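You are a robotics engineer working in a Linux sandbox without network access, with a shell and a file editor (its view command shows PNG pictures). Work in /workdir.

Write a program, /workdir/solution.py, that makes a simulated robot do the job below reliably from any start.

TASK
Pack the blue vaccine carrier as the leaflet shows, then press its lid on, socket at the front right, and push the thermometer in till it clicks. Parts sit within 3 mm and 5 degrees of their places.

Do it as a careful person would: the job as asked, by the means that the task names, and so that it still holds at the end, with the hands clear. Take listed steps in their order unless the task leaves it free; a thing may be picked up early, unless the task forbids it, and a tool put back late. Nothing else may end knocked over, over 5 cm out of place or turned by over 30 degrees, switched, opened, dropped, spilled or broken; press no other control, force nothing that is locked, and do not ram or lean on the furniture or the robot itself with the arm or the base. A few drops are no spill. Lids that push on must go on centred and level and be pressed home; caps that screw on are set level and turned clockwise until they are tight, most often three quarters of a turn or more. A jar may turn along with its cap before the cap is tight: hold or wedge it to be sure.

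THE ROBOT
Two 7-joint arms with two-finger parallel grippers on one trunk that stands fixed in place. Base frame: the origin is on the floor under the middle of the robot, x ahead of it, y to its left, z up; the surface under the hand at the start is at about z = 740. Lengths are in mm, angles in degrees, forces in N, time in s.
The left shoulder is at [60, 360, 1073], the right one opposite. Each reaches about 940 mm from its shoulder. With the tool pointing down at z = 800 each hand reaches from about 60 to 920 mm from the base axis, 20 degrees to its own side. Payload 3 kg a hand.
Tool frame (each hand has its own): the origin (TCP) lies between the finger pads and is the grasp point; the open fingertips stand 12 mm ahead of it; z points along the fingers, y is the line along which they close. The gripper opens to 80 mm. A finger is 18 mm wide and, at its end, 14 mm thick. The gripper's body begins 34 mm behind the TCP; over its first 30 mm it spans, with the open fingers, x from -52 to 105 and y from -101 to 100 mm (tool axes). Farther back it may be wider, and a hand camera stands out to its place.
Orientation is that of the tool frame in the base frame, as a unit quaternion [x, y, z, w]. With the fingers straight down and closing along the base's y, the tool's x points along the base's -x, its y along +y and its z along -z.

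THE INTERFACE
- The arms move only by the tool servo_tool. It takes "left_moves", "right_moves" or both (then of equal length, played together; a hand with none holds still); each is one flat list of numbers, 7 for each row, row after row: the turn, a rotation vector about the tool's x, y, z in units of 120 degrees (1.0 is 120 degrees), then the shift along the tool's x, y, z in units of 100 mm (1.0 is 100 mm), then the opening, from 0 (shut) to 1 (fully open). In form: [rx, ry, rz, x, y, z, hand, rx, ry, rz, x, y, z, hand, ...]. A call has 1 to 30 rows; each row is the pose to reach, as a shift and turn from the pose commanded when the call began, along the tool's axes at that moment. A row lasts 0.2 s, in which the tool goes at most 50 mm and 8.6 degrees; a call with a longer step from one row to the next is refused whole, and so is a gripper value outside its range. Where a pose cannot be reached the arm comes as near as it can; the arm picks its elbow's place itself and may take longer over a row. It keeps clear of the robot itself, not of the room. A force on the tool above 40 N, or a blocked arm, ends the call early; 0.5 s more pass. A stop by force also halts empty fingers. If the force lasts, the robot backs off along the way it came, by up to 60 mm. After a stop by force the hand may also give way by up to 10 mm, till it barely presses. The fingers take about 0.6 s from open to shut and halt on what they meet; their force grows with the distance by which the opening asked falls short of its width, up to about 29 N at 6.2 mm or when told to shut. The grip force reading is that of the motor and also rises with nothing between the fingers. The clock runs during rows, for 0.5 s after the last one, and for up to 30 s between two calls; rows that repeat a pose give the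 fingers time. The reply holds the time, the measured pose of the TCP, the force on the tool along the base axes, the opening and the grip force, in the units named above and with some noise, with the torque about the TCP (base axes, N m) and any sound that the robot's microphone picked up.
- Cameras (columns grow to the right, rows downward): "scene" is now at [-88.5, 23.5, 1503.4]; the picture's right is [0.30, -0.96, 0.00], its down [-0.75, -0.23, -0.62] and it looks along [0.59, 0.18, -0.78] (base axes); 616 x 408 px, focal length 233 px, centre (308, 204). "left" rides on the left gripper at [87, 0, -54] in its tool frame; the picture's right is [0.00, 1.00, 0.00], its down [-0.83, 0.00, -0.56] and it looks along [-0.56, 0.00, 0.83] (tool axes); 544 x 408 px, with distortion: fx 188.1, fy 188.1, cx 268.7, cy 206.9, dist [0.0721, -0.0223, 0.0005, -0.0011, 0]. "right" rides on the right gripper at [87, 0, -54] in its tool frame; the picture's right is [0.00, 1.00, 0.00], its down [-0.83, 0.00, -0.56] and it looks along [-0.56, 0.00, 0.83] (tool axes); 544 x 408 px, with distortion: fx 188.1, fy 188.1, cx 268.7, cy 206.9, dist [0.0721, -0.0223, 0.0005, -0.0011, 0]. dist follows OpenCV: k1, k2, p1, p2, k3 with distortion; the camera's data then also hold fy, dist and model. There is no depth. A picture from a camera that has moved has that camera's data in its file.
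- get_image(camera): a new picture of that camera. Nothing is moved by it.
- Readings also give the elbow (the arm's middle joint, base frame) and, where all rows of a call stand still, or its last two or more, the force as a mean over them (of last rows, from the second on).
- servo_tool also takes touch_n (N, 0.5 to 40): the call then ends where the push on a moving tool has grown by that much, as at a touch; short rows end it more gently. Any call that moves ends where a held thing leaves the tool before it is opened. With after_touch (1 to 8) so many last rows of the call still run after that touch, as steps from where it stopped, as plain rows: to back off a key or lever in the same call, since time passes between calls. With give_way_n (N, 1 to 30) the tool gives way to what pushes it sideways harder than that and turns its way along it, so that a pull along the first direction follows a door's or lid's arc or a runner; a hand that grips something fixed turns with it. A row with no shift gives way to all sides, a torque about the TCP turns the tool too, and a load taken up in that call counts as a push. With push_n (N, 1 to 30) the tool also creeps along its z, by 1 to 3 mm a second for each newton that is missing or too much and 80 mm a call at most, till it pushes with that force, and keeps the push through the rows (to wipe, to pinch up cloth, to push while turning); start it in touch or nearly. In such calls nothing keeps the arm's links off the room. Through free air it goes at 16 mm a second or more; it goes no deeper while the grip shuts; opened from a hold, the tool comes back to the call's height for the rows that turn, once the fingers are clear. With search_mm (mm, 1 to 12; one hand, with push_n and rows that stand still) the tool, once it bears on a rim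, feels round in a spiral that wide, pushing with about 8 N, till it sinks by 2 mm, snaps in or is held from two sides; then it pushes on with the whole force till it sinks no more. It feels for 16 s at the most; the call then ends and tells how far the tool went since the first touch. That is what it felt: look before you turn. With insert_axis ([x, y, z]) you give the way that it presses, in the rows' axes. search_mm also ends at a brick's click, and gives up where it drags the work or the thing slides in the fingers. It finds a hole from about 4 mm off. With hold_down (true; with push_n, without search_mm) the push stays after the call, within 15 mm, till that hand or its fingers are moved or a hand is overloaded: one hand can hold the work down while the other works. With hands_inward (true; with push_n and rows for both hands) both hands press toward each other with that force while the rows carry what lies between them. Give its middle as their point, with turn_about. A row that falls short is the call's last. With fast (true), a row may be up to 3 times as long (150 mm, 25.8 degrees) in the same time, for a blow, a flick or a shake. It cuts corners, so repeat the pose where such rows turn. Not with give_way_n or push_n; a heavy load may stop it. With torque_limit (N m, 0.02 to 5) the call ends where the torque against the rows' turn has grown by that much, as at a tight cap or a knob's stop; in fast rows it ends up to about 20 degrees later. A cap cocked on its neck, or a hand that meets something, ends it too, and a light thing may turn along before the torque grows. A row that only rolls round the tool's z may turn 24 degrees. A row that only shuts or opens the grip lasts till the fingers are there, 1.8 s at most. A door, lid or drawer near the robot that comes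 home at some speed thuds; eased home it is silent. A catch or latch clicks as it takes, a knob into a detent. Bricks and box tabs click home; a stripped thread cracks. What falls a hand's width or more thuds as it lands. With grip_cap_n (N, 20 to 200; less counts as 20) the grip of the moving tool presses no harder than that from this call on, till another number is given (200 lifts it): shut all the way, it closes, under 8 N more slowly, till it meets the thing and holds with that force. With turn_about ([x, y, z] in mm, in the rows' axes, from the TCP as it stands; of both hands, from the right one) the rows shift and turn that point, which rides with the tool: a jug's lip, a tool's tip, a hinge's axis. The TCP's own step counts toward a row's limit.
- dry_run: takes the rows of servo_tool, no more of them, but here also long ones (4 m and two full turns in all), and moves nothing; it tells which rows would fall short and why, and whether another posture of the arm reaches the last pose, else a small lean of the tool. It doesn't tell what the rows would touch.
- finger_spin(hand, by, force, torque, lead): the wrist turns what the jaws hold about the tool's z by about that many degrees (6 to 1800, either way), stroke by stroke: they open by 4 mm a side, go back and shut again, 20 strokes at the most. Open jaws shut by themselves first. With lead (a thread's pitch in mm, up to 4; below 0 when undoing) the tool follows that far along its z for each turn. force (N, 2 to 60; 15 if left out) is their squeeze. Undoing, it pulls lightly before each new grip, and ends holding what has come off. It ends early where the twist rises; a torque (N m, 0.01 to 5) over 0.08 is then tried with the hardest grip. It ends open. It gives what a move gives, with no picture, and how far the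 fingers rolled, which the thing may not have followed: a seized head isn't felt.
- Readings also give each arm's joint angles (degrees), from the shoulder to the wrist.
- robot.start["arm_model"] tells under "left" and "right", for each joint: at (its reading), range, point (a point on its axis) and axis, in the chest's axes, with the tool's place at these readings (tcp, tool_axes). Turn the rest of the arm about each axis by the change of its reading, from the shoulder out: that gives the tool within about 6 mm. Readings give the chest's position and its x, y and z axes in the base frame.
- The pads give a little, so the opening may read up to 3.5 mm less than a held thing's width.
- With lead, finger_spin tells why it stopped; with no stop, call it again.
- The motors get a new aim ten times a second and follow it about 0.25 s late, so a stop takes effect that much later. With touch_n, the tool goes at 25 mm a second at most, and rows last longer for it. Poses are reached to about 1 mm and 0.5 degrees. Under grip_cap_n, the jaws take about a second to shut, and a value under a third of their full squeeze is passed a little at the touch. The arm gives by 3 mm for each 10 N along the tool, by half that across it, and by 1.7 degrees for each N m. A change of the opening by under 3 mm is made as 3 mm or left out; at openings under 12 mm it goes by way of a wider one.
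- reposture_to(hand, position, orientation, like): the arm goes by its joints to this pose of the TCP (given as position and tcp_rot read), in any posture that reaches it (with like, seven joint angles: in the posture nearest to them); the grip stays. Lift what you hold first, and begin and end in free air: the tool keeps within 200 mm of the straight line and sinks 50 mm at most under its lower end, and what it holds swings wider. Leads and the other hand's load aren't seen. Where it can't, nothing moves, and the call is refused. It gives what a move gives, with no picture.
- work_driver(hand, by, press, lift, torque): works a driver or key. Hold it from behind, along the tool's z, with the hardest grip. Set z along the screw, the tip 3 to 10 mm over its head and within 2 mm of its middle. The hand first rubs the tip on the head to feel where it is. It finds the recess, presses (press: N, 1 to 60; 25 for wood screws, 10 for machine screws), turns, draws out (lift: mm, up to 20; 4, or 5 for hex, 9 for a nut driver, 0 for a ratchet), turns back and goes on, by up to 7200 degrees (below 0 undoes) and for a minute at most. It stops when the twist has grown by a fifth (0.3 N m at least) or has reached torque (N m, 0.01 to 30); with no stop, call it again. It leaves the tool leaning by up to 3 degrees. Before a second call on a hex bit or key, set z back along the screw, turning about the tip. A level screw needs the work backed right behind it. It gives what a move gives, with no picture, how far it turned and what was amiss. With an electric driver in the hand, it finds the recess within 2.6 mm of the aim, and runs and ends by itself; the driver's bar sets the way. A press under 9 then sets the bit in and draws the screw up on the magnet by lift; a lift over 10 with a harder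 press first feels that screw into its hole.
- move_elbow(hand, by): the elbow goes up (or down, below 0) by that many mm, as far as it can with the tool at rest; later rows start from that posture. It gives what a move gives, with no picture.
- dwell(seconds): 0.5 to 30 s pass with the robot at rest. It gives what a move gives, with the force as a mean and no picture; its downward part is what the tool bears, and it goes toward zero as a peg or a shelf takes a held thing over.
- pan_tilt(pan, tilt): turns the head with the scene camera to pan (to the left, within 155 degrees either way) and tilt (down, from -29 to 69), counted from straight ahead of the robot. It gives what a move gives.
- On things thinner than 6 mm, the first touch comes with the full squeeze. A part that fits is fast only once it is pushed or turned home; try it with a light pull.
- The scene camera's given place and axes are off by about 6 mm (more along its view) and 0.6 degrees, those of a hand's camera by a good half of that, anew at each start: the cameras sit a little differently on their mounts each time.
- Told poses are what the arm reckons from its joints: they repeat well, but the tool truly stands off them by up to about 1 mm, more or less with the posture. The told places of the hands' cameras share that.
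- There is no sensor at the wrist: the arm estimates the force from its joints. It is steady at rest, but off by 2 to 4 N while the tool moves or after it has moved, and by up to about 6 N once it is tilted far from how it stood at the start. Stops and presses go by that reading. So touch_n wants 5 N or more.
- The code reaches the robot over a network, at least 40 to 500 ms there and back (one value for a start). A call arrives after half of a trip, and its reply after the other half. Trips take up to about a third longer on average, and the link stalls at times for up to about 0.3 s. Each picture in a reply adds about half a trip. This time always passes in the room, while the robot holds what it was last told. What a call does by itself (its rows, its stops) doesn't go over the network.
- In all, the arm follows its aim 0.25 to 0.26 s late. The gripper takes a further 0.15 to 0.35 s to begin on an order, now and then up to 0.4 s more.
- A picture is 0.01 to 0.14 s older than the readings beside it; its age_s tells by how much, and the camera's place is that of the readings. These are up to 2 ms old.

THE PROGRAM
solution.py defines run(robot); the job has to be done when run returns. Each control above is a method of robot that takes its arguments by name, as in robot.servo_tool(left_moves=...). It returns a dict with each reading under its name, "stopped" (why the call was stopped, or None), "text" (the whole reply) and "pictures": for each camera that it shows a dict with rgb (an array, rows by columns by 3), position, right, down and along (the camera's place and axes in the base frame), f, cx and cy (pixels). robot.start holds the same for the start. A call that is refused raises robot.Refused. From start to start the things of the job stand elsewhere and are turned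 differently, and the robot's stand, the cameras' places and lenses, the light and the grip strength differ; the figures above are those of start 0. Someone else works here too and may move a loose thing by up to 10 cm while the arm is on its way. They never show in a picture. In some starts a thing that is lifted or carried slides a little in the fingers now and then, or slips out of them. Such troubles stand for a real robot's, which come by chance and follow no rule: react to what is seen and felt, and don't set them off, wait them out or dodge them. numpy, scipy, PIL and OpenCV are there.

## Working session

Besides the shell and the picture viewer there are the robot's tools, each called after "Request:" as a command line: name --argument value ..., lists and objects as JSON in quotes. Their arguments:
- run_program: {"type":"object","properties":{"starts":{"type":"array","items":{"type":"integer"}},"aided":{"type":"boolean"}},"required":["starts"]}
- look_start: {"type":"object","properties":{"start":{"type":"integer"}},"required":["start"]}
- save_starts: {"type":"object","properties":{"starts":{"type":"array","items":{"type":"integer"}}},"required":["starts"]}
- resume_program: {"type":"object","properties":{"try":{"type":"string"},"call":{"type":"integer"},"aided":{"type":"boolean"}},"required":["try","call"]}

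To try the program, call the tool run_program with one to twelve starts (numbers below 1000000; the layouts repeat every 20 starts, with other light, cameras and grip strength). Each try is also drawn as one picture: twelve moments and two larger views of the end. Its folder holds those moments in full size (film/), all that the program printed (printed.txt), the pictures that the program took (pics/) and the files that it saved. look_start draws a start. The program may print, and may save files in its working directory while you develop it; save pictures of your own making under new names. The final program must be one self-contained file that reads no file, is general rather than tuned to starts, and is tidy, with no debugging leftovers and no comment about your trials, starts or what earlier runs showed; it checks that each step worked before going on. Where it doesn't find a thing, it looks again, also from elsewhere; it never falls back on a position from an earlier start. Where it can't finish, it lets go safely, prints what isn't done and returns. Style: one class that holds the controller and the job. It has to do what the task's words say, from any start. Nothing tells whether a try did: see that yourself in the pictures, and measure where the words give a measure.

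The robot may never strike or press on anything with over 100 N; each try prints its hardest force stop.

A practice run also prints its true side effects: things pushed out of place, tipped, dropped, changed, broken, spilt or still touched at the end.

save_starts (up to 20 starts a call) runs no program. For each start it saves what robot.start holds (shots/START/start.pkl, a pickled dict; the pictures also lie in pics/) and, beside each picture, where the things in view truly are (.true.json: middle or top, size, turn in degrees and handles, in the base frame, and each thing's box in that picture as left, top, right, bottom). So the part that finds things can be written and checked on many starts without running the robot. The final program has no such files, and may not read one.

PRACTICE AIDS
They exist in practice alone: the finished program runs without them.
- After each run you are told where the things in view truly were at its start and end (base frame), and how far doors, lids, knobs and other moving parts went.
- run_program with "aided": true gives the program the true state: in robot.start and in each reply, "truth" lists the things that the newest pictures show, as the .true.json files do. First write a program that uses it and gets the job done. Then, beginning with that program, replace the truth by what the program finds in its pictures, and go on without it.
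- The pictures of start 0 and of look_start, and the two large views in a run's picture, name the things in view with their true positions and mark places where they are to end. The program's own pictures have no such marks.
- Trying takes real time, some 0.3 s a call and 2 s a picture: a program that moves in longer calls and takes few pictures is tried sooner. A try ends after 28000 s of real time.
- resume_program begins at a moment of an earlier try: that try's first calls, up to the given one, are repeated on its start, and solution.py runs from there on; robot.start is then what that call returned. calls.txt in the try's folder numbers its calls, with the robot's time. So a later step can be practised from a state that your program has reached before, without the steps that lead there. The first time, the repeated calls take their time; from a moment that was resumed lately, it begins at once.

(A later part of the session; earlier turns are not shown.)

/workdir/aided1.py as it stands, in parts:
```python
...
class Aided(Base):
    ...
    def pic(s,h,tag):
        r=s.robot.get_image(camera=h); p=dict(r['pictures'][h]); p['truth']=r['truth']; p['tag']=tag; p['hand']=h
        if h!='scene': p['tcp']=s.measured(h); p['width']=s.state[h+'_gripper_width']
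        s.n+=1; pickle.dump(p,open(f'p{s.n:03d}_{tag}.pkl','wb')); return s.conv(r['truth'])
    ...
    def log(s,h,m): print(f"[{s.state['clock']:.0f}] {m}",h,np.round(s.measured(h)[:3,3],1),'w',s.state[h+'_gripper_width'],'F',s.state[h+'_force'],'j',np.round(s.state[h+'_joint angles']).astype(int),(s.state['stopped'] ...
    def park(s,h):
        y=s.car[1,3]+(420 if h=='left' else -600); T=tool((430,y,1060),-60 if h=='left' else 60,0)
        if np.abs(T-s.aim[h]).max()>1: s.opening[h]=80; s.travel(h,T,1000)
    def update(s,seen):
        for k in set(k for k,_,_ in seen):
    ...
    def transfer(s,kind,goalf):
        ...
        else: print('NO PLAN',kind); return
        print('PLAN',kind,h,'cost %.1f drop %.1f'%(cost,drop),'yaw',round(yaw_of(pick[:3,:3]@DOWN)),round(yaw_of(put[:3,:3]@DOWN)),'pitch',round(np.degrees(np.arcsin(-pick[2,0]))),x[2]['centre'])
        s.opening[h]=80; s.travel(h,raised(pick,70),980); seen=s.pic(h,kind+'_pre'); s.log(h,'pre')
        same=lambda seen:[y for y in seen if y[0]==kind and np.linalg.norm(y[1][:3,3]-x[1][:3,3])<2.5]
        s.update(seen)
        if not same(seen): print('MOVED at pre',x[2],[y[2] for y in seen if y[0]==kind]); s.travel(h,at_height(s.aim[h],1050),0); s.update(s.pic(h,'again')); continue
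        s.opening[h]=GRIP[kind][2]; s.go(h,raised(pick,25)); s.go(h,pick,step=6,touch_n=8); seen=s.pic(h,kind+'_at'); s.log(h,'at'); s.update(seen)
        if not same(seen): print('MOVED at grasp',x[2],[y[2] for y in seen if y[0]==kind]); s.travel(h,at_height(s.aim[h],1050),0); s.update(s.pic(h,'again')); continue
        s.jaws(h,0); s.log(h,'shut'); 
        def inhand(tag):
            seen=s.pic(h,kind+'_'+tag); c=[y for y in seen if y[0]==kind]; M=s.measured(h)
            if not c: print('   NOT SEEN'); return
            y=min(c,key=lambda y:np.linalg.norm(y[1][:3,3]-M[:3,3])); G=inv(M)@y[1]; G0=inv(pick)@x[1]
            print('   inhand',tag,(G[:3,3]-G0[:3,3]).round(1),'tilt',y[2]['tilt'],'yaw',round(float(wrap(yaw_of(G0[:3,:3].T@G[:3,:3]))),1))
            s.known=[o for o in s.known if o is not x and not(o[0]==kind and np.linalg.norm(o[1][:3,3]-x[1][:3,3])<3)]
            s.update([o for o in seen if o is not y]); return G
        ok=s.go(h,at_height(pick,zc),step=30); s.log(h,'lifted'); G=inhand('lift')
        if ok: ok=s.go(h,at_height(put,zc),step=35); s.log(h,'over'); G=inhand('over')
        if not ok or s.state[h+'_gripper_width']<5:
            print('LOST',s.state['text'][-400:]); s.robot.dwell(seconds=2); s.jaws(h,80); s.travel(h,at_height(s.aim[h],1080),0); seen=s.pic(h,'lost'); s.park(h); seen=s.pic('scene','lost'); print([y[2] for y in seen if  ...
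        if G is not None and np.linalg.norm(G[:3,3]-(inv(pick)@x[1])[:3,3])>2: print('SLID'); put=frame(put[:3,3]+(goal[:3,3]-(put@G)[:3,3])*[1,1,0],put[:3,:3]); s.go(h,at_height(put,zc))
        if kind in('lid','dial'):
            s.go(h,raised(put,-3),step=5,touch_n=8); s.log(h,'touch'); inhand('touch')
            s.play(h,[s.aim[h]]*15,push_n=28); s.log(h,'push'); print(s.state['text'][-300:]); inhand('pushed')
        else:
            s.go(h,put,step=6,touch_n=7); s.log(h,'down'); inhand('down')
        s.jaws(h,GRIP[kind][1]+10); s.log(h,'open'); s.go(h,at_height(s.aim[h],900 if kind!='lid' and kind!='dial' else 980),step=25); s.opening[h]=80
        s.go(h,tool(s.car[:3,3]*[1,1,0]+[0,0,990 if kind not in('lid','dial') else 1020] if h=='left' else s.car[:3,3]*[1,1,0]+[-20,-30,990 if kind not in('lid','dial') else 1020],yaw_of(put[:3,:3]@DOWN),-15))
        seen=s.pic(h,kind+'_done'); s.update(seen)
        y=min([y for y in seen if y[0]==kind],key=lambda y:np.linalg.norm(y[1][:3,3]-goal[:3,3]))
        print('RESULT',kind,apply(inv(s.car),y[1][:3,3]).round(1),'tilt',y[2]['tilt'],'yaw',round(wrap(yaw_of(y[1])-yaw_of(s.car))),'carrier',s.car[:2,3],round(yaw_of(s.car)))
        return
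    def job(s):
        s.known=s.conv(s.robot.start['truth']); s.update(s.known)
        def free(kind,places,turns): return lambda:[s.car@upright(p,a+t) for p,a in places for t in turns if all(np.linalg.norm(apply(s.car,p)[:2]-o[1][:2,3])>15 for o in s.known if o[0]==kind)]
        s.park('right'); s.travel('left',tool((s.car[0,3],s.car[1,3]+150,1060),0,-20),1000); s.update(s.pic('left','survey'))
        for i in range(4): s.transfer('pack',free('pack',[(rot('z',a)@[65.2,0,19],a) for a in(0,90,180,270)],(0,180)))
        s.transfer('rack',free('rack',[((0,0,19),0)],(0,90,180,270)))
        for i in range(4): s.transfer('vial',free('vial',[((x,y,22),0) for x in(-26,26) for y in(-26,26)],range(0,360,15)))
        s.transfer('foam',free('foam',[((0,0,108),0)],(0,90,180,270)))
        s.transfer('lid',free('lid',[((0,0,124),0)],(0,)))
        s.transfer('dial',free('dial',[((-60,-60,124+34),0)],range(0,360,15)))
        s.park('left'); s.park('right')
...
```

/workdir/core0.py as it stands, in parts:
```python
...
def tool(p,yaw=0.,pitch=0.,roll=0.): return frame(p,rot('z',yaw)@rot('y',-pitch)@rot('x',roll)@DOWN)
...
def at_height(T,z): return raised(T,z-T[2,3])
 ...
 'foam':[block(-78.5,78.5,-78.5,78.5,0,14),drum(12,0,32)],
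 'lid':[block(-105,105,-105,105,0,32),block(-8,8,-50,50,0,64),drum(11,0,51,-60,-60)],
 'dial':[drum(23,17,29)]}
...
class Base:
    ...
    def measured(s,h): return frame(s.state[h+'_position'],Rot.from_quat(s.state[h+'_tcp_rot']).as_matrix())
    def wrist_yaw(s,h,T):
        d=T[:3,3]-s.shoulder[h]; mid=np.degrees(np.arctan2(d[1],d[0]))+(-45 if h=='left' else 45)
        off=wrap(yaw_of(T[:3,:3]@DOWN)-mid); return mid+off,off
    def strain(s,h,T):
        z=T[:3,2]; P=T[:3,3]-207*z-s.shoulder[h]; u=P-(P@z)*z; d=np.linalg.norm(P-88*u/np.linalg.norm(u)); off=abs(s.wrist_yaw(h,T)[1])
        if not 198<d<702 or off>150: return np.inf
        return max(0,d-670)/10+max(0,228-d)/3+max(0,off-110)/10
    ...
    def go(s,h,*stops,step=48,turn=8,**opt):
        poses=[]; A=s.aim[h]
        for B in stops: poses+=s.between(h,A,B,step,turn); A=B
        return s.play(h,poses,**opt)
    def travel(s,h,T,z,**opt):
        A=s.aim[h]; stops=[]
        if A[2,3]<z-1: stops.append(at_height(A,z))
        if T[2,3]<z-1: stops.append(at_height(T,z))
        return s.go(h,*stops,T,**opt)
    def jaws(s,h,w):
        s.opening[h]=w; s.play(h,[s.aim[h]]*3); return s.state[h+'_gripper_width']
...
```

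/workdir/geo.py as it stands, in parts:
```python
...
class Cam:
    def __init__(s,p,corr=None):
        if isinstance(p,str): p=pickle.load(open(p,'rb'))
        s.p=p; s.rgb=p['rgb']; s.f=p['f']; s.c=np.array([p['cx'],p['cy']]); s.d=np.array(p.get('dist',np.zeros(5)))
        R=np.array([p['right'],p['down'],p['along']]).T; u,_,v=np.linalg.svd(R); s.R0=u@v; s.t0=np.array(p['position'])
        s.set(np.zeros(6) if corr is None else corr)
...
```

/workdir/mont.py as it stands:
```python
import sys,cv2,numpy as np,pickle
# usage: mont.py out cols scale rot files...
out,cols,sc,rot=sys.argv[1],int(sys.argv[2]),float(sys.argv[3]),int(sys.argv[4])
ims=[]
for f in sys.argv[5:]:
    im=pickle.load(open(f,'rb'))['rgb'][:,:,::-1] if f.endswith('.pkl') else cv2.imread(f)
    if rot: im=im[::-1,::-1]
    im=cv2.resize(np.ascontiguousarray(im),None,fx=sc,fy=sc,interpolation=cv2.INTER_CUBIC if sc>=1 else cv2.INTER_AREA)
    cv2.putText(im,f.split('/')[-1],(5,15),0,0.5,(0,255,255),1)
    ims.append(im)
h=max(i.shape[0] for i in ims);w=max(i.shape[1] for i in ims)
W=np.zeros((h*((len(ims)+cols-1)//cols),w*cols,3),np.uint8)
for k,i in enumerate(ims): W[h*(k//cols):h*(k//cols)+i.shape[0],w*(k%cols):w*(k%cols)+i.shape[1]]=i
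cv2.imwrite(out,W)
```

View /workdir/pics/m.png

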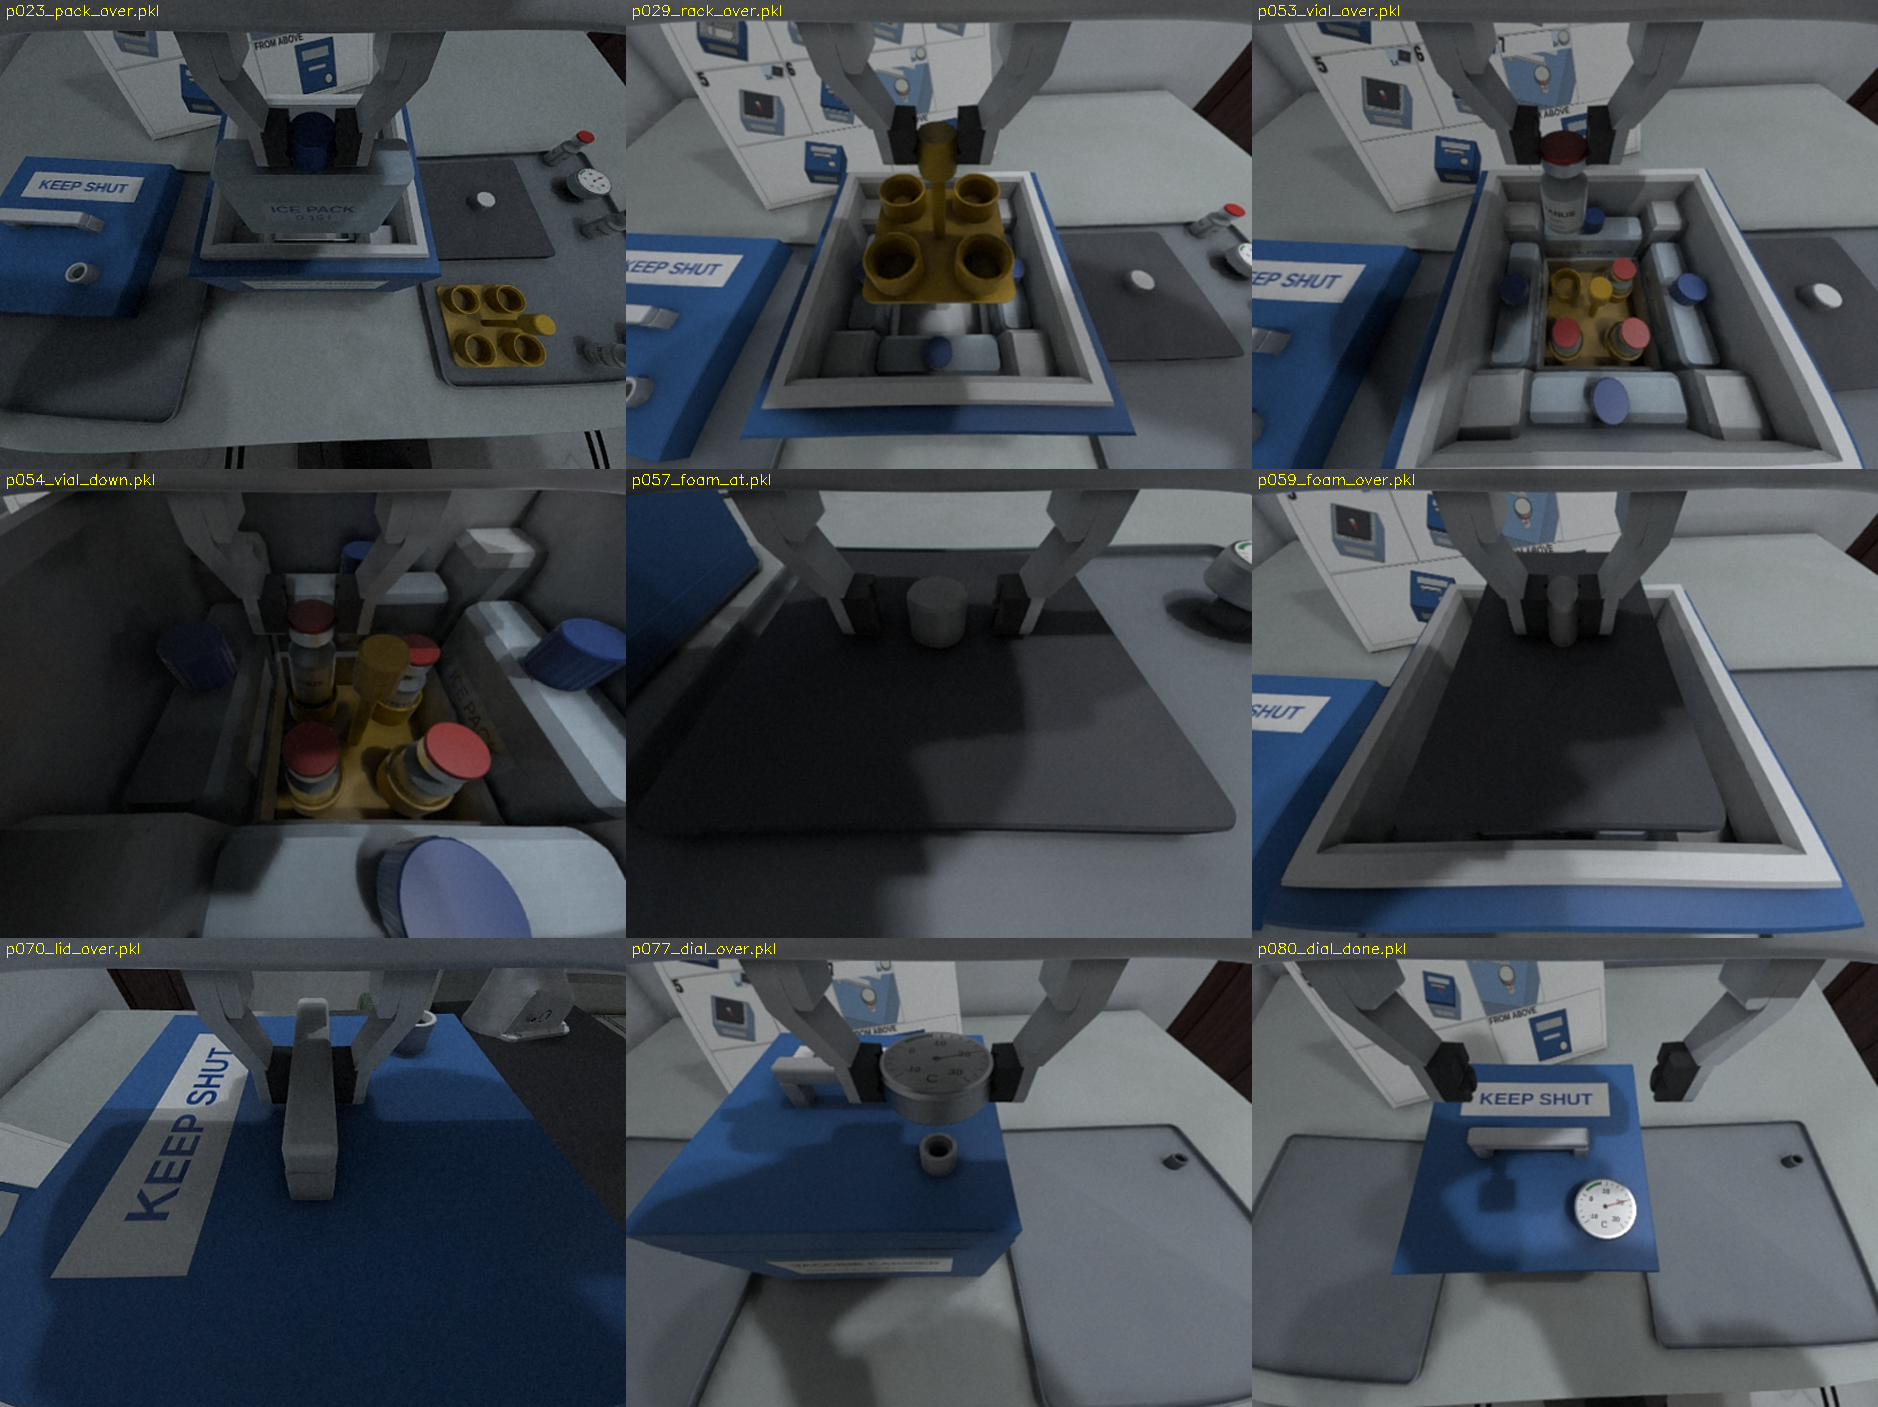

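```bash
cd /workdir; df -h . | tail -1
python3 - <<'E'
s=open('aided1.py').read()
s=s.replace("p['hand']=h\n","p['hand']=h; p['rgb']=cv2.imencode('.png',p['rgb'])[1]\n")
s=s.replace("""        s.park('right'); s.travel('left',tool((s.car[0,3],s.car[1,3]+150,1060),0,-20),1000); s.update(s.pic('left','survey'))
""","""        s.go('right',tool((500,-200,1060),0,-14)); s.go('left',tool((500,330,1060),0,-14))
        s.update(s.pic('left','survey')); s.update(s.pic('right','survey'))
        for h in('right','left'):
            s.park('left' if h=='right' else 'right'); c=s.car[:3,3]+[0,0,120]; d=c-s.shoulder[h]; az=np.degrees(np.arctan2(d[1],d[0])); sg=1 if h=='right' else -1
            for dy,el,dist in((-55,15,210),(0,5,170),(0,38,230),(55,15,210),(100,30,210)):
                for extra in range(0,60,5):
                    T=tool((0,0,0),az+sg*dy,el-34); ax=T[:3,:3]@[-.5624,0,.8269]; T[:3,3]=c-ax*dist-T[:3,:3]@[87,0,-54]-extra*3*np.r_[d[:2]/np.linalg.norm(d[:2]),0]
                    if s.strain(h,T)<2: break
                s.go(h,T); s.pic(h,'calib'); s.log(h,'calib')
""")
s=s.replace("""        if np.abs(T-s.aim[h]).max()>1: s.opening[h]=80; s.travel(h,T,1000)
""","""        if np.abs(T-s.aim[h]).max()>1: s.opening[h]=80; s.travel(h,T,1000); s.tidy(h)
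    def tidy(s,h):
        j=s.state[h+'_joint angles']
        if abs(j[2])<55: return
        s.go(h,at_height(s.aim[h],max(1060,s.aim[h][2,3]))); T=s.aim[h]; d=T[:3,3]-s.shoulder[h]; az=np.degrees(np.arctan2(d[1],d[0])); sg=1 if h=='right' else -1
        s.log(h,'before reposture')
        try:
            s.state=s.robot.reposture_to(hand=h,position=[float(v) for v in T[:3,3]],orientation=[float(v) for v in Rot.from_matrix(T[:3,:3]).as_quat()],like=[float(v) for v in(sg*az,0,0,j[3],0,j[5],sg*(az-s.wrist_yaw(h,T)[0]))])
            s.log(h,'after reposture'); print('   err',(s.measured(h)-T)[:3,3].round(1))
        except s.robot.Refused as e: print('REFUSED',e)
""")
s=s.replace("""        print('RESULT'""","""        s.tidy(h)
        print('RESULT'""")
s=s.replace("s.jaws(h,0); s.log","s.jaws(h,18 if kind=='foam' else 0); s.log")
s=s.replace("print(s.state['text'][-300:]); ","").replace("print('LOST',s.state['text'][-400:])","print('LOST',s.state['stopped'],s.state.get('heard'))")
open('solution.py','w').write(s)
g=open('geo.py').read()
g=g.replace("        s.p=p; s.rgb","        if p['rgb'].ndim<3: p['rgb']=cv2.imdecode(p['rgb'],1)\n        s.p=p; s.rgb")
open('geo.py','w').write(g)
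m=open('mont.py').read()
m=m.replace("im=pickle.load(open(f,'rb'))['rgb'][:,:,::-1] if","dec=lambda a:(a if a.ndim==3 else cv2.imdecode(a,1))\n    im=dec(pickle.load(open(f,'rb'))['rgb'])[:,:,::-1] if")
open('mont.py','w').write(m)
E
sed -i "s/'lid':\[block(-105,105,-105,105,0,32),block(-8,8,-50,50,0,64),drum(11,0,51,-60,-60)\]/'lid':[block(-105,105,-105,105,0,32),block(-8,8,-50,50,0,64),drum(11,0,50,-60,-60)]/" core0.py; cp solution.py aided2.py
```

```text
/dev/vda        252G  1.6G   80G   2% /
```

Request:
run_program --starts '[0,2,3,4,5,6]' --aided true

```text
start 0: the program ran to its end; ended at 393 s after 250 calls; force stops 0; side effects: none; picture: runs/007_start0/film.png
truly, at the start (base frame, mm): insulated carrier middle [468.0, 102.0, 808.0], turned -86.0 degrees; ice pack middle [336.0, 459.0, 787.0], turned -79.0 degrees; ice pack middle [364.0, 322.0, 787.0], turned -79.0 degrees; ice pack middle [465.0, 294.0, 787.0], turned 11.0 degrees; ice pack middle [591.0, 319.0, 787.0], turned 11.0 degrees; vial rack middle [376.0, -109.0, 785.0], turned -87.0 degrees; vaccine vial middle [494.0, -247.0, 771.0], turned 42.0 degrees; vaccine vial middle [501.0, -313.0, 771.0], turned 142.0 degrees; vaccine vial middle [410.0, -270.0, 771.0], turned 69.0 degrees; vaccine vial middle [409.0, -319.0, 771.0], turned 59.0 degrees; foam pad middle [534.0, -135.0, 760.0], turned -87.0 degrees; carrier lid middle [508.0, 454.0, 776.0], turned -79.0 degrees; dial thermometer middle [576.0, -259.0, 759.0], turned -166.0 degrees; vaccine carrier leaflet middle [882.0, 12.0, 873.0], turned -74.0 degrees; ice pack tray middle [471.0, 410.0, 746.0], turned -79.0 degrees; vial tray middle [475.0, -188.0, 750.0], turned -87.0 degrees
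truly, at the end (base frame, mm): insulated carrier middle [468.0, 102.0, 808.0], turned -86.0 degrees; carrier lid middle [468.0, 102.0, 897.0], turned -86.0 degrees; dial thermometer middle [413.0, 38.0, 915.0], turned -161.0 degrees; ice pack tray middle [471.0, 410.0, 746.0], turned -79.0 degrees; vial tray middle [475.0, -189.0, 750.0], turned -87.0 degrees
0.1, 0.1, 1.5] j [  2   6 -13 146   3  28 -93]  []
[337] at left [506.2 454.8 799.8] w 44.1 F [-0.4, -0.8, 0.9] j [ -1  18 -10 145   9  18 -98]  []
[339] shut left [506.  454.8 799.9] w 15.9 F [-0.8, -0.8, 1.8] j [ -1  18 -10 145  10  18 -98]  []
[341] lifted left [506.2 455.  947.5] w 15.9 F [0.2, -0.2, -2.5] j [  1  -5 -13 144  -2  40 -90]  []
   inhand lift [-1.  -0.2 -0.5] tilt 0 yaw -0.0
[345] over left [467.4 101.8 947. ] w 15.9 F [0.3, -1.1, -3.6] j [ 21   0  11 139   0  42 -54]  []
   inhand over [-1.   0.7 -0. ] tilt 0 yaw 0.0
[347] touch left [467.7 103.  922.2] w 15.9 F [0.5, -0.5, -1.4] j [ 21   3  11 140  -1  38 -53] stopped in row 9 (left hand): the force on the tool changed by as much as was asked; the commanded pose now li []
   inhand touch [-1.2  0.4 -0.8] tilt 0 yaw 0.0
[351] push left [467.9 102.9 921.1] w 15.9 F [-5.3, 6.1, 25.7] j [ 21   3  11 140  -1  37 -53]  ['heard: snap']
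   inhand pushed [-0.9 -0.1  0.1] tilt 0 yaw -0.2
[354] open left [467.8 103.  921.1] w 26.1 F [0.6, -0.2, 1.7] j [ 21   3  11 140  -1  37 -53]  []
RESULT lid [  0.   0. 125.] tilt 0 yaw 0 carrier [468. 102.] 4
PLAN dial right cost 0.1 drop 0.0 yaw -1 4 pitch 0 [576.0, -259.0, 759.0]
[364] pre right [ 575.9 -259.7  839.9] w 80.0 F [-0.6, 1.2, 1.3] j [ 24  20 -13 132   8  29   6]  []
[368] at right [ 576.8 -259.4  773.1] w 66.1 F [0.0, 0.7, 2.4] j [ 24  30 -11 130  14  22   2] stopped in row 6 (right hand): the force on the tool changed by as much as was asked; the commanded pose now l []
[370] shut right [ 575.7 -259.6  773.2] w 44.7 F [-1.1, 1.3, 0.6] j [ 24  30 -11 130  14  22   2]  []
[372] lifted right [ 575.3 -258.9  963.1] w 44.7 F [0.1, 1.3, -1.5] j [ 28   5 -17 130   2  46  11]  []
   inhand lift [-0.8  0.   2.6] tilt 2 yaw 0.1
[376] over right [411.4  38.9 961.5] w 44.7 F [1.0, -0.4, 1.3] j [ 45   6   3 129   0  45  45]  []
   inhand over [-0.5  0.1  3. ] tilt 1 yaw -0.1
SLID
[379] touch right [412.1  37.9 937.4] w 44.7 F [1.8, 2.1, -4.1] j [ 45   8   3 130  -1  42  45] stopped in row 8 (right hand): the force on the tool changed by as much as was asked; the commanded pose now l []
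   inhand touch [0.2 0.1 2.9] tilt 1 yaw -0.0
[383] push right [412.   37.6 928.4] w 44.4 F [-4.1, -10.8, 29.3] j [ 45   9   3 131  -1  40  45]  ['heard: snap']
   inhand pushed [-0.8  0.3  1.9] tilt 0 yaw -0.0
[386] open right [412.   37.5 928.4] w 55.4 F [0.0, 0.2, 2.4] j [ 45   9   4 131  -1  40  45]  []
RESULT dial [-59.3 -60.  160.5] tilt 0 yaw -75 carrier [468. 102.] 4

start 2: the program ran to its end; ended at 447 s after 245 calls; force stops 0; side effects: none; picture: runs/007_start2/film.png
truly, at the start (base frame, mm): insulated carrier middle [588.0, 131.0, 808.0], turned -89.0 degrees; ice pack middle [413.0, 539.0, 787.0], turned -77.0 degrees; ice pack middle [413.0, 386.0, 787.0], turned -94.0 degrees; ice pack middle [504.0, 333.0, 787.0], turned -4.0 degrees; ice pack middle [631.0, 325.0, 787.0], turned -4.0 degrees; vial rack middle [463.0, -55.0, 785.0], turned -90.0 degrees; vaccine vial middle [515.0, -190.0, 771.0], turned -149.0 degrees; vaccine vial middle [587.0, -223.0, 771.0], turned 46.0 degrees; vaccine vial middle [451.0, -189.0, 771.0], turned -7.0 degrees; vaccine vial middle [417.0, -139.0, 771.0], turned 179.0 degrees; foam pad middle [634.0, -79.0, 760.0], turned 89.0 degrees; carrier lid middle [586.0, 477.0, 776.0], turned -94.0 degrees; dial thermometer middle [643.0, -245.0, 760.0], turned -90.0 degrees; vial tray middle [558.0, -140.0, 750.0], turned -90.0 degrees; ice pack tray middle [539.0, 444.0, 746.0], turned -94.0 degrees; vaccine carrier leaflet middle [972.0, 195.0, 873.0], turned -81.0 degrees
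truly, at the end (base frame, mm): insulated carrier middle [588.0, 131.0, 808.0], turned -89.0 degrees; carrier lid middle [588.0, 131.0, 897.0], turned -89.0 degrees; dial thermometer middle [529.0, 71.0, 915.0], turned -89.0 degrees; ice pack tray middle [539.0, 444.0, 746.0], turned -94.0 degrees
t 0.8 drop 0.0 yaw -94 -89 pitch 0 [586.0, 477.0, 776.0]
[377] pre left [586.  475.6 870.8] w 80.1 F [-0.4, 0.0, -0.1] j [ -14   17    1  130    0   34 -106]  []
[382] at left [586.3 476.  799.8] w 44.0 F [-0.7, 0.5, 1.0] j [ -14   26    1  129   -1   25 -106]  []
[385] shut left [586.1 475.9 799.8] w 15.8 F [-0.4, 0.6, 0.8] j [ -14   26    1  129   -1   25 -106]  []
[387] lifted left [586.6 476.4 948.3] w 16.1 F [0.4, -0.3, -3.4] j [ -14    8    2  128    0   44 -106]  []
   inhand lift [0.7 0.4 0.3] tilt 0 yaw -0.0
[391] over left [588.  129.9 947.9] w 16.1 F [0.0, 2.7, -1.4] j [  8  14  16 120  -5  46 -62]  []
   inhand over [ 1.  -0.1 -0.1] tilt 0 yaw 0.1
[394] touch left [588.2 130.1 922.4] w 16.1 F [0.3, 2.0, -1.4] j [  8  16  16 121  -6  43 -61] stopped in row 9 (left hand): the force on the tool changed by as much as was asked; the commanded pose now li []
   inhand touch [ 1.   0.7 -0.6] tilt 0 yaw 0.1
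[399] push left [588.3 130.4 921.1] w 16.1 F [-9.5, 6.0, 26.0] j [  8  17  16 121  -7  42 -61]  ['heard: snap']
   inhand pushed [ 0.8 -0.7  0.1] tilt 0 yaw 0.4
[402] open left [588.3 130.4 921.1] w 26.0 F [-0.3, 1.5, 0.3] j [  8  16  16 122  -7  42 -61]  []
RESULT lid [  0.   0. 125.] tilt 0 yaw 0 carrier [588. 131.] 1
PLAN dial right cost 0.0 drop 0.0 yaw 0 1 pitch 0 [643.0, -245.0, 760.0]
[414] pre right [ 643.5 -244.4  842.9] w 79.9 F [-0.4, 1.2, 0.3] j [ 20  28  -9 118   8  35   6]  []
[418] at right [ 643.5 -245.   772.4] w 66.0 F [-0.7, 1.4, 2.6] j [ 19  36  -7 116   9  28   5]  []
[420] shut right [ 643.4 -244.9  772.4] w 44.9 F [-0.5, 1.4, 2.7] j [ 19  36  -7 116   9  28   5]  []
[423] lifted right [ 643.9 -245.1  964.3] w 44.9 F [0.0, 1.1, -1.2] j [ 23  15 -12 116   4  50   8]  []
   inhand lift [1.  0.  0.8] tilt 0 yaw 0.1
[427] over right [529.9  70.  963.1] w 44.9 F [-1.2, -0.7, -0.5] j [ 43  22   0 106   0  53  42]  []
   inhand over [1.  0.1 0.6] tilt 0 yaw 0.3
[431] touch right [529.9  70.8 936.4] w 44.9 F [-0.2, 1.2, 0.4] j [ 42  24   0 107   0  49  42] stopped in row 9 (right hand): the force on the tool changed by as much as was asked; the commanded pose now l []
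   inhand touch [ 1.1  0.2 -0.1] tilt 0 yaw 0.3
[435] push right [529.4  70.8 926.6] w 44.9 F [-9.4, -6.3, 28.5] j [ 42  25   0 107   0  48  42]  ['heard: snap']
   inhand pushed [0.6 0.2 0.1] tilt 0 yaw 0.2
[438] open right [529.4  70.8 926.6] w 55.9 F [0.3, -0.1, 0.8] j [ 42  24   0 107   0  48  42]  []
RESULT dial [-60.  -59.  160.5] tilt 0 yaw 0 carrier [588. 131.] 1

start 3: the program ran to its end; ended at 348 s after 219 calls; force stops 0; side effects: none; picture: runs/007_start3/film.png
truly, at the start (base frame, mm): insulated carrier middle [691.0, 187.0, 808.0], turned -87.0 degrees; ice pack middle [498.0, 590.0, 787.0], turned -92.0 degrees; ice pack middle [493.0, 450.0, 787.0], turned -92.0 degrees; ice pack middle [585.0, 399.0, 787.0], turned -2.0 degrees; ice pack middle [713.0, 394.0, 787.0], turned -2.0 degrees; vial rack middle [513.0, -5.0, 785.0], turned -90.0 degrees; vaccine vial middle [745.0, -174.0, 771.0], turned 180.0 degrees; vaccine vial middle [597.0, -181.0, 771.0], turned -86.0 degrees; vaccine vial middle [473.0, -75.0, 771.0], turned 2.0 degrees; vaccine vial middle [477.0, -216.0, 771.0], turned 110.0 degrees; foam pad middle [670.0, -40.0, 760.0], turned -90.0 degrees; carrier lid middle [663.0, 545.0, 776.0], turned -92.0 degrees; dial thermometer middle [693.0, -195.0, 760.0], turned -90.0 degrees; vial tray middle [608.0, -90.0, 750.0], turned -90.0 degrees; ice pack tray middle [617.0, 510.0, 746.0], turned -92.0 degrees; vaccine carrier leaflet middle [1023.0, 256.0, 873.0], turned -95.0 degrees
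truly, at the end (base frame, mm): insulated carrier middle [691.0, 187.0, 808.0], turned -87.0 degrees; vaccine vial middle [745.0, -174.0, 771.0], turned 180.0 degrees; carrier lid middle [691.0, 187.0, 897.0], turned -87.0 degrees; dial thermometer middle [634.0, 125.0, 925.0], turned -87.0 degrees; ice pack tray middle [617.0, 510.0, 746.0], turned -92.0 degrees
8 drop 0.0 yaw -92 -87 pitch 0 [663.0, 545.0, 776.0]
[288] pre left [661.7 544.7 870. ] w 79.8 F [-0.5, -1.1, 1.8] j [ -27   29   10  109   -8   42 -104]  []
[291] at left [662.4 544.7 799.6] w 43.8 F [2.1, 0.4, 1.2] j [ -26   37    9  108   -9   35 -103]  []
[293] shut left [662.2 544.8 799.9] w 15.8 F [1.7, 0.1, 2.6] j [ -26   37    9  108   -9   35 -103]  []
[296] lifted left [661.7 545.6 946.5] w 16.0 F [-1.2, 1.5, -3.2] j [ -28   22   12  108   -6   51 -106]  []
   inhand lift [ 0.5  0.5 -0.5] tilt 0 yaw -0.1
[299] over left [691.  187.2 947.9] w 16.0 F [-0.3, 1.6, -2.0] j [ -1  27  19 102 -11  53 -65]  []
   inhand over [-0.4 -0.1 -0.1] tilt 0 yaw 0.0
[302] touch left [690.7 186.8 922.4] w 16.0 F [-0.6, 0.6, -0.2] j [ -1  29  18 102 -12  50 -64] stopped in row 9 (left hand): the force on the tool changed by as much as was asked; the commanded pose now li []
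   inhand touch [ 0.1  0.2 -0.6] tilt 0 yaw -0.1
[306] push left [690.5 187.2 920.8] w 16.0 F [-10.4, 4.6, 24.2] j [ -1  29  18 103 -12  50 -64]  ['heard: snap']
   inhand pushed [-0.4  0.  -0.2] tilt 0 yaw 0.1
[309] open left [690.5 187.2 920.9] w 25.9 F [-0.4, 0.8, 1.0] j [ -1  29  18 103 -12  50 -64]  []
RESULT lid [  0.   0. 125.] tilt 0 yaw 0 carrier [691. 187.] 3
PLAN dial right cost 0.9 drop 0.0 yaw 0 3 pitch 10 [693.0, -195.0, 760.0]
[320] pre right [ 692.2 -194.5  839.8] w 80.0 F [0.3, 0.6, 1.8] j [  4  34  11 110 -18  28  28]  []
[323] at right [ 691.9 -194.5  770.7] w 65.9 F [-0.6, 2.0, 1.6] j [  6  42   8 108 -20  22  30]  []
[325] shut right [ 691.9 -194.5  770.7] w 44.8 F [-0.9, 2.1, 1.7] j [  6  42   8 108 -20  22  30]  []
[328] lifted right [ 693.  -194.4  961.9] w 44.8 F [2.0, -0.5, -1.9] j [  0  22  16 110 -12  41  23]  []
   inhand lift [-1.5  0.4 -1.4] tilt 0 yaw -0.2
[331] over right [632.4 124.6 961.8] w 44.8 F [1.4, -0.2, -1.1] j [ 27  40  19  80 -22  56  50]  []
   inhand over [-0.9  0.4 -0.6] tilt 0 yaw -0.3
[334] touch right [633.1 124.6 934.9] w 44.8 F [0.1, 1.1, 1.0] j [ 27  42  18  81 -22  53  50] stopped in row 9 (right hand): the force on the tool changed by as much as was asked; the commanded pose now l []
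   inhand touch [-1.4  0.3 -1.4] tilt 0 yaw -0.3
[338] push right [633.8 124.4 934.8] w 44.8 F [-12.2, -9.6, 25.3] j [ 28  42  18  81 -23  52  50]  []
   inhand pushed [-0.6  0.5 -1.6] tilt 1 yaw -0.4
[341] open right [633.9 124.3 934.9] w 55.8 F [0.3, 1.0, 1.1] j [ 28  42  18  81 -22  52  50]  []
RESULT dial [-60.2 -58.9 170.5] tilt 2 yaw 0 carrier [691. 187.] 3

start 4: the program ran to its end; ended at 372 s after 240 calls; force stops 0; side effects: none; picture: runs/007_start4/film.png
truly, at the start (base frame, mm): insulated carrier middle [492.0, 212.0, 808.0], turned -103.0 degrees; ice pack middle [344.0, 610.0, 787.0], turned -92.0 degrees; ice pack middle [339.0, 470.0, 787.0], turned -92.0 degrees; ice pack middle [431.0, 419.0, 787.0], turned -2.0 degrees; ice pack middle [559.0, 414.0, 787.0], turned -2.0 degrees; vial rack middle [359.0, 0.0, 785.0], turned -90.0 degrees; vaccine vial middle [345.0, -103.0, 771.0], turned 76.0 degrees; vaccine vial middle [480.0, -147.0, 771.0], turned -117.0 degrees; vaccine vial middle [395.0, -175.0, 771.0], turned 72.0 degrees; vaccine vial middle [450.0, -199.0, 771.0], turned 112.0 degrees; foam pad middle [527.0, -23.0, 760.0], turned 2.0 degrees; carrier lid middle [509.0, 565.0, 776.0], turned -92.0 degrees; dial thermometer middle [539.0, -190.0, 760.0], turned -90.0 degrees; vial tray middle [454.0, -85.0, 750.0], turned -90.0 degrees; vaccine carrier leaflet middle [841.0, 270.0, 873.0], turned -77.0 degrees
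truly, at the end (base frame, mm): insulated carrier middle [493.0, 212.0, 808.0], turned -103.0 degrees; carrier lid middle [493.0, 212.0, 897.0], turned -103.0 degrees; dial thermometer middle [421.0, 168.0, 915.0], turned -83.0 degrees; ice pack tray middle [463.0, 530.0, 746.0], turned -92.0 degrees; vial tray middle [454.0, -86.0, 750.0], turned -90.0 degrees
 -103 pitch 0 [509.0, 565.0, 776.0]
[315] pre left [509.5 565.4 870.5] w 80.0 F [0.2, -0.4, 0.3] j [ -11   11  -13  139    5   30 -120]  []
[318] at left [509.1 566.  800.2] w 44.0 F [2.4, 0.2, 2.3] j [ -14   22  -10  138   10   21 -123]  []
[320] shut left [509.  566.  800.3] w 15.8 F [2.6, -0.2, 2.2] j [ -14   22   -9  138   10   21 -124]  []
[322] lifted left [509.  566.2 948.2] w 16.1 F [0.4, -1.2, -3.2] j [ -12    1  -13  137    0   42 -117]  []
   inhand lift [-1.3 -0.7  0.2] tilt 0 yaw -0.1
[326] over left [492.4 212.2 948.1] w 16.1 F [0.1, -0.6, -3.5] j [  9  -4  10 144   2  40 -85]  []
   inhand over [-1.1  0.   1.1] tilt 0 yaw 0.1
[329] touch left [493.  213.  923.3] w 16.1 F [1.2, -0.4, -1.5] j [  9  -1  10 145   0  36 -84] stopped in row 9 (left hand): the force on the tool changed by as much as was asked; the commanded pose now li []
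   inhand touch [-1.2 -0.9  0.3] tilt 0 yaw 0.1
[333] push left [493.2 213.7 921.8] w 16.1 F [-5.1, 4.5, 25.3] j [  9  -1  10 145   0  35 -85]  ['heard: snap']
   inhand pushed [-1.6 -0.3  0.8] tilt 0 yaw 0.1
[335] open left [493.1 213.7 921.8] w 26.0 F [1.1, -0.7, 0.9] j [  9  -1  10 145   0  35 -85]  []
RESULT lid [  0.   0. 125.] tilt 0 yaw 0 carrier [493. 212.] -13
PLAN dial right cost 0.0 drop 0.0 yaw 0 2 pitch 0 [539.0, -190.0, 760.0]
[345] pre right [ 538.7 -189.8  841.6] w 80.0 F [-0.9, -0.1, 1.6] j [ 20  17   0 136   0  27  19]  []
[348] at right [ 538.7 -189.7  771.8] w 66.0 F [-0.2, -0.5, 0.4] j [ 20  27   0 134   0  19  19]  []
[350] shut right [ 538.7 -189.7  771.9] w 45.0 F [0.0, -0.6, 0.3] j [ 20  27   0 134   0  19  19]  []
[353] lifted right [ 538.8 -190.6  963.6] w 45.0 F [0.4, -0.6, -1.6] j [ 19   2   0 134   0  44  20]  []
   inhand lift [-0.1 -0.3  0.1] tilt 0 yaw -0.1
[356] over right [419.8 166.4 963. ] w 44.6 F [-0.8, -1.7, -1.6] j [ 42  22  15 106  -7  53  58]  []
   inhand over [-1.1 -0.6  1.5] tilt 0 yaw 4.9
[359] touch right [420.1 167.6 937.5] w 44.6 F [-2.0, 0.4, 1.3] j [ 42  24  15 106  -8  50  59] stopped in row 8 (right hand): the force on the tool changed by as much as was asked; the commanded pose now l []
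   inhand touch [-0.8 -0.8  1. ] tilt 0 yaw 4.9
[363] push right [419.6 168.1 927. ] w 44.6 F [-8.1, -6.1, 28.5] j [ 43  26  14 106  -9  49  59]  ['heard: snap']
   inhand pushed [-1.2 -0.1  0.5] tilt 0 yaw 4.9
[366] open right [419.7 168.1 927.1] w 55.8 F [-1.1, 0.7, 2.3] j [ 43  26  14 106  -9  49  59]  []
RESULT dial [-60.3 -59.1 160.5] tilt 0 yaw 20 carrier [493. 212.] -13

start 5: the program ran to its end; ended at 373 s after 267 calls; force stops 0; side effects: none; picture: runs/007_start5/film.png
truly, at the start (base frame, mm): insulated carrier middle [619.0, 57.0, 808.0], turned -90.0 degrees; ice pack middle [423.0, 425.0, 787.0], turned -84.0 degrees; ice pack middle [437.0, 286.0, 787.0], turned -84.0 degrees; ice pack middle [540.0, 239.0, 787.0], turned -179.0 degrees; ice pack middle [663.0, 261.0, 787.0], turned 6.0 degrees; vial rack middle [482.0, -162.0, 785.0], turned -85.0 degrees; vaccine vial middle [527.0, -250.0, 771.0], turned 120.0 degrees; vaccine vial middle [609.0, -337.0, 771.0], turned 30.0 degrees; vaccine vial middle [474.0, -242.0, 771.0], turned 7.0 degrees; vaccine vial middle [545.0, -296.0, 771.0], turned 77.0 degrees; foam pad middle [642.0, -183.0, 760.0], turned -85.0 degrees; carrier lid middle [593.0, 403.0, 776.0], turned -84.0 degrees; dial thermometer middle [678.0, -335.0, 760.0], turned -85.0 degrees; ice pack tray middle [552.0, 363.0, 746.0], turned -84.0 degrees; vial tray middle [584.0, -238.0, 750.0], turned -85.0 degrees
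truly, at the end (base frame, mm): insulated carrier middle [619.0, 57.0, 808.0], turned -90.0 degrees; foam pad middle [642.0, -183.0, 760.0], turned -85.0 degrees; carrier lid middle [619.0, 57.0, 897.0], turned -90.0 degrees; dial thermometer middle [560.0, -3.0, 915.0], turned -90.0 degrees; ice pack tray middle [552.0, 363.0, 746.0], turned -84.0 degrees
d left cost 0.8 drop 0.0 yaw -84 -90 pitch 0 [593.0, 403.0, 776.0]
[320] pre left [592.4 403.6 869.4] w 79.9 F [-1.5, -0.3, 0.8] j [ -6  16   2 131  -1  33 -88]  []
[323] at left [592.4 403.7 799.9] w 43.9 F [-1.1, 0.7, 1.0] j [ -6  26   1 130  -2  25 -87]  []
[325] shut left [592.3 403.8 800. ] w 15.8 F [-1.3, 0.6, 0.9] j [ -6  26   1 130  -2  25 -87]  []
[327] lifted left [592.5 403.9 947.4] w 16.1 F [-0.8, 1.0, -1.7] j [ -7   7   2 129  -1  44 -88]  []
   inhand lift [ 0.1 -0.3  0.4] tilt 0 yaw -0.0
[330] over left [619.3  57.3 946.7] w 16.1 F [-1.5, 0.0, -1.4] j [ 15  24  15 106  -8  51 -56]  []
   inhand over [-0.5  0.5 -0.3] tilt 0 yaw -0.3
[333] touch left [619.6  57.3 922.7] w 16.1 F [-1.0, -0.3, -1.1] j [ 15  26  14 107  -8  48 -56] stopped in row 9 (left hand): the force on the tool changed by as much as was asked; the commanded pose now li []
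   inhand touch [-0.5  0.4  0.7] tilt 0 yaw -0.1
[336] push left [619.3  56.9 921.1] w 16.1 F [-11.4, 3.4, 25.4] j [ 15  26  14 107  -9  48 -56]  ['heard: snap']
   inhand pushed [ 0.2 -0.7  0.1] tilt 0 yaw -0.0
[338] open left [619.2  56.9 921.1] w 25.9 F [-0.6, -0.2, 1.0] j [ 15  26  14 108  -9  48 -56]  []
RESULT lid [  0.   0. 125.] tilt 0 yaw 0 carrier [619.  57.] 0
PLAN dial right cost 0.1 drop 0.0 yaw 5 0 pitch 0 [678.0, -335.0, 760.0]
[348] pre right [ 679.2 -336.   842.5] w 79.9 F [0.1, -1.3, 0.7] j [ 19  32 -17 112  14  38 -12]  []
[350] at right [ 679.1 -336.2  772. ] w 66.0 F [2.1, -0.4, 0.0] j [ 16  40 -14 110  17  31 -13]  []
[352] shut right [ 679.1 -336.   772.1] w 44.9 F [2.3, -0.1, 0.6] j [ 16  40 -14 110  17  31 -13]  []
[355] lifted right [ 677.8 -335.8  963.9] w 44.9 F [-0.9, 0.3, -0.7] j [ 20  19 -19 110   8  51  -8]  []
   inhand lift [ 1.  -0.   0.4] tilt 1 yaw 0.2
[358] over right [559.5  -3.1 961.3] w 44.9 F [1.3, -1.9, 0.1] j [ 45  18 -10 111   3  50  34]  []
   inhand over [ 0.7  0.2 -0.2] tilt 1 yaw 0.2
[361] touch right [560.7  -3.  936.3] w 44.9 F [0.3, 0.1, -0.3] j [ 44  20  -9 112   4  48  33] stopped in row 9 (right hand): the force on the tool changed by as much as was asked; the commanded pose now l []
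   inhand touch [ 0.9  0.  -0.2] tilt 1 yaw 0.2
[364] push right [560.9  -3.4 926. ] w 44.9 F [-7.4, -5.5, 26.0] j [ 44  21  -9 113   4  46  33]  ['heard: snap']
   inhand pushed [ 1.3  0.4 -0.5] tilt 1 yaw 0.2
[367] open right [560.9  -3.5 926. ] w 55.9 F [0.5, 0.4, 2.0] j [ 44  21  -9 113   4  46  33]  []
RESULT dial [-59.  -60.  160.5] tilt 1 yaw 0 carrier [619.  57.] 0

start 6: the program ran to its end; ended at 320 s after 226 calls; force stops 0; side effects: none; picture: runs/007_start6/film.png
truly, at the start (base frame, mm): insulated carrier middle [499.0, 83.0, 808.0], turned -89.0 degrees; ice pack middle [342.0, 479.0, 787.0], turned -95.0 degrees; ice pack middle [330.0, 340.0, 787.0], turned -95.0 degrees; ice pack middle [420.0, 284.0, 787.0], turned -5.0 degrees; ice pack middle [547.0, 273.0, 787.0], turned -5.0 degrees; vial rack middle [378.0, -113.0, 785.0], turned -94.0 degrees; vaccine vial middle [414.0, -226.0, 771.0], turned -94.0 degrees; vaccine vial middle [496.0, -308.0, 771.0], turned -175.0 degrees; vaccine vial middle [373.0, -187.0, 771.0], turned -111.0 degrees; vaccine vial middle [386.0, -271.0, 771.0], turned -137.0 degrees; foam pad middle [532.0, -160.0, 760.0], turned -94.0 degrees; carrier lid middle [505.0, 426.0, 776.0], turned -95.0 degrees; dial thermometer middle [569.0, -286.0, 758.0], turned 117.0 degrees; vaccine carrier leaflet middle [865.0, 215.0, 873.0], turned -94.0 degrees; vial tray middle [466.0, -205.0, 750.0], turned -94.0 degrees
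truly, at the end (base frame, mm): insulated carrier middle [499.0, 83.0, 808.0], turned -89.0 degrees; carrier lid middle [499.0, 83.0, 897.0], turned -89.0 degrees; dial thermometer middle [569.0, -286.0, 758.0], turned 117.0 degrees; ice pack tray middle [457.0, 394.0, 746.0], turned -95.0 degrees; vial tray middle [466.0, -205.0, 750.0], turned -94.0 degrees
2  49]  []
RESULT vial [25.4 24.6 25. ] tilt 0 yaw -12 carrier [499.  83.] 1
PLAN foam right cost 0.1 drop 0.0 yaw -4 1 pitch 0 [532.0, -160.0, 760.0]
[273] pre right [ 531.6 -160.3  841.9] w 80.0 F [-0.7, 0.2, -0.2] j [ 18  17   4 135  -3  28  29]  []
[276] at right [ 532.3 -159.8  772.2] w 49.9 F [0.6, 0.6, -1.6] j [ 19  28   3 133  -5  19  30]  []
[278] shut right [ 532.2 -159.8  772.2] w 18.9 F [0.5, 0.4, -1.7] j [ 19  28   3 133  -5  19  30]  []
[280] lifted right [ 531.7 -159.8  920. ] w 18.6 F [-0.2, 0.1, -0.4] j [ 18   7   5 134  -1  39  28]  []
   inhand lift [ 0.7 -0.2  0. ] tilt 0 yaw -1.2
[283] over right [499.3  83.4 919.8] w 18.6 F [-0.6, -0.9, -1.0] j [ 34  24  12 110  -7  47  49]  []
   inhand over [ 0.5 -0.4 -0.2] tilt 0 yaw -0.8
[286] down right [498.7  83.  876.3] w 18.6 F [-1.3, -0.1, 0.2] j [ 34  28  12 111  -8  42  50]  []
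   inhand down [-0.1 -1.   0.3] tilt 0 yaw -0.9
[287] open right [498.7  83.1 876.3] w 33.6 F [-1.6, 0.0, -0.8] j [ 34  28  12 111  -8  42  50]  []
RESULT foam [  0.   0. 108.] tilt 0 yaw -1 carrier [499.  83.] 1
PLAN lid left cost 0.8 drop 0.0 yaw -95 -89 pitch 0 [505.0, 426.0, 776.0]
[296] pre left [503.8 425.  870.1] w 79.8 F [0.2, 1.6, -1.3] j [  -7    5   -1  147    0   27 -104]  []
[299] at left [504.1 425.3 800.6] w 43.8 F [0.5, 1.6, -1.9] j [  -8   17   -1  146    0   17 -104]  []
[301] shut left [503.9 425.2 800.7] w 15.8 F [-0.6, 1.9, -1.3] j [  -8   17   -1  146    0   17 -104]  []
[302] lifted left [503.6 425.4 948.2] w 16.0 F [0.6, 0.9, -5.3] j [  -8   -6   -1  146    0   40 -104]  []
   inhand lift [ 0.5 -0.5  1.2] tilt 0 yaw 0.3
[306] over left [496.7  82.3 948.5] w 16.0 F [0.4, 1.4, -4.7] j [ 12   5  20 133  -2  43 -55]  []
   inhand over [0.9 0.3 0.5] tilt 0 yaw 0.4
[308] touch left [498.2  81.8 924.2] w 16.0 F [2.1, 0.0, -4.5] j [ 12   8  20 133  -4  39 -53] stopped in row 9 (left hand): the force on the tool changed by as much as was asked; the commanded pose now li []
   inhand touch [ 1.4 -0.7  0.2] tilt 1 yaw 0.0
[312] push left [499.4  81.5 921.6] w 16.0 F [-2.6, 3.8, 24.8] j [ 12   8  20 133  -5  38 -53]  ['heard: snap']
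   inhand pushed [ 1.8 -0.9  0.6] tilt 0 yaw 0.0
[314] open left [499.4  81.6 921.6] w 25.9 F [-0.7, 0.1, -2.2] j [ 12   8  20 133  -5  38 -53]  []
RESULT lid [  0.   0. 125.] tilt 0 yaw 0 carrier [499.  83.] 1
TILTED {'name': 'dial thermometer', 'centre': [569.0, -286.0, 758.0], 'size': [46.0, 46.0, 29.0], 'yaw': 117.0, 'tilt': 41, 'foot_top_z': [726.0, 790.0]}
NO PLAN dial
```

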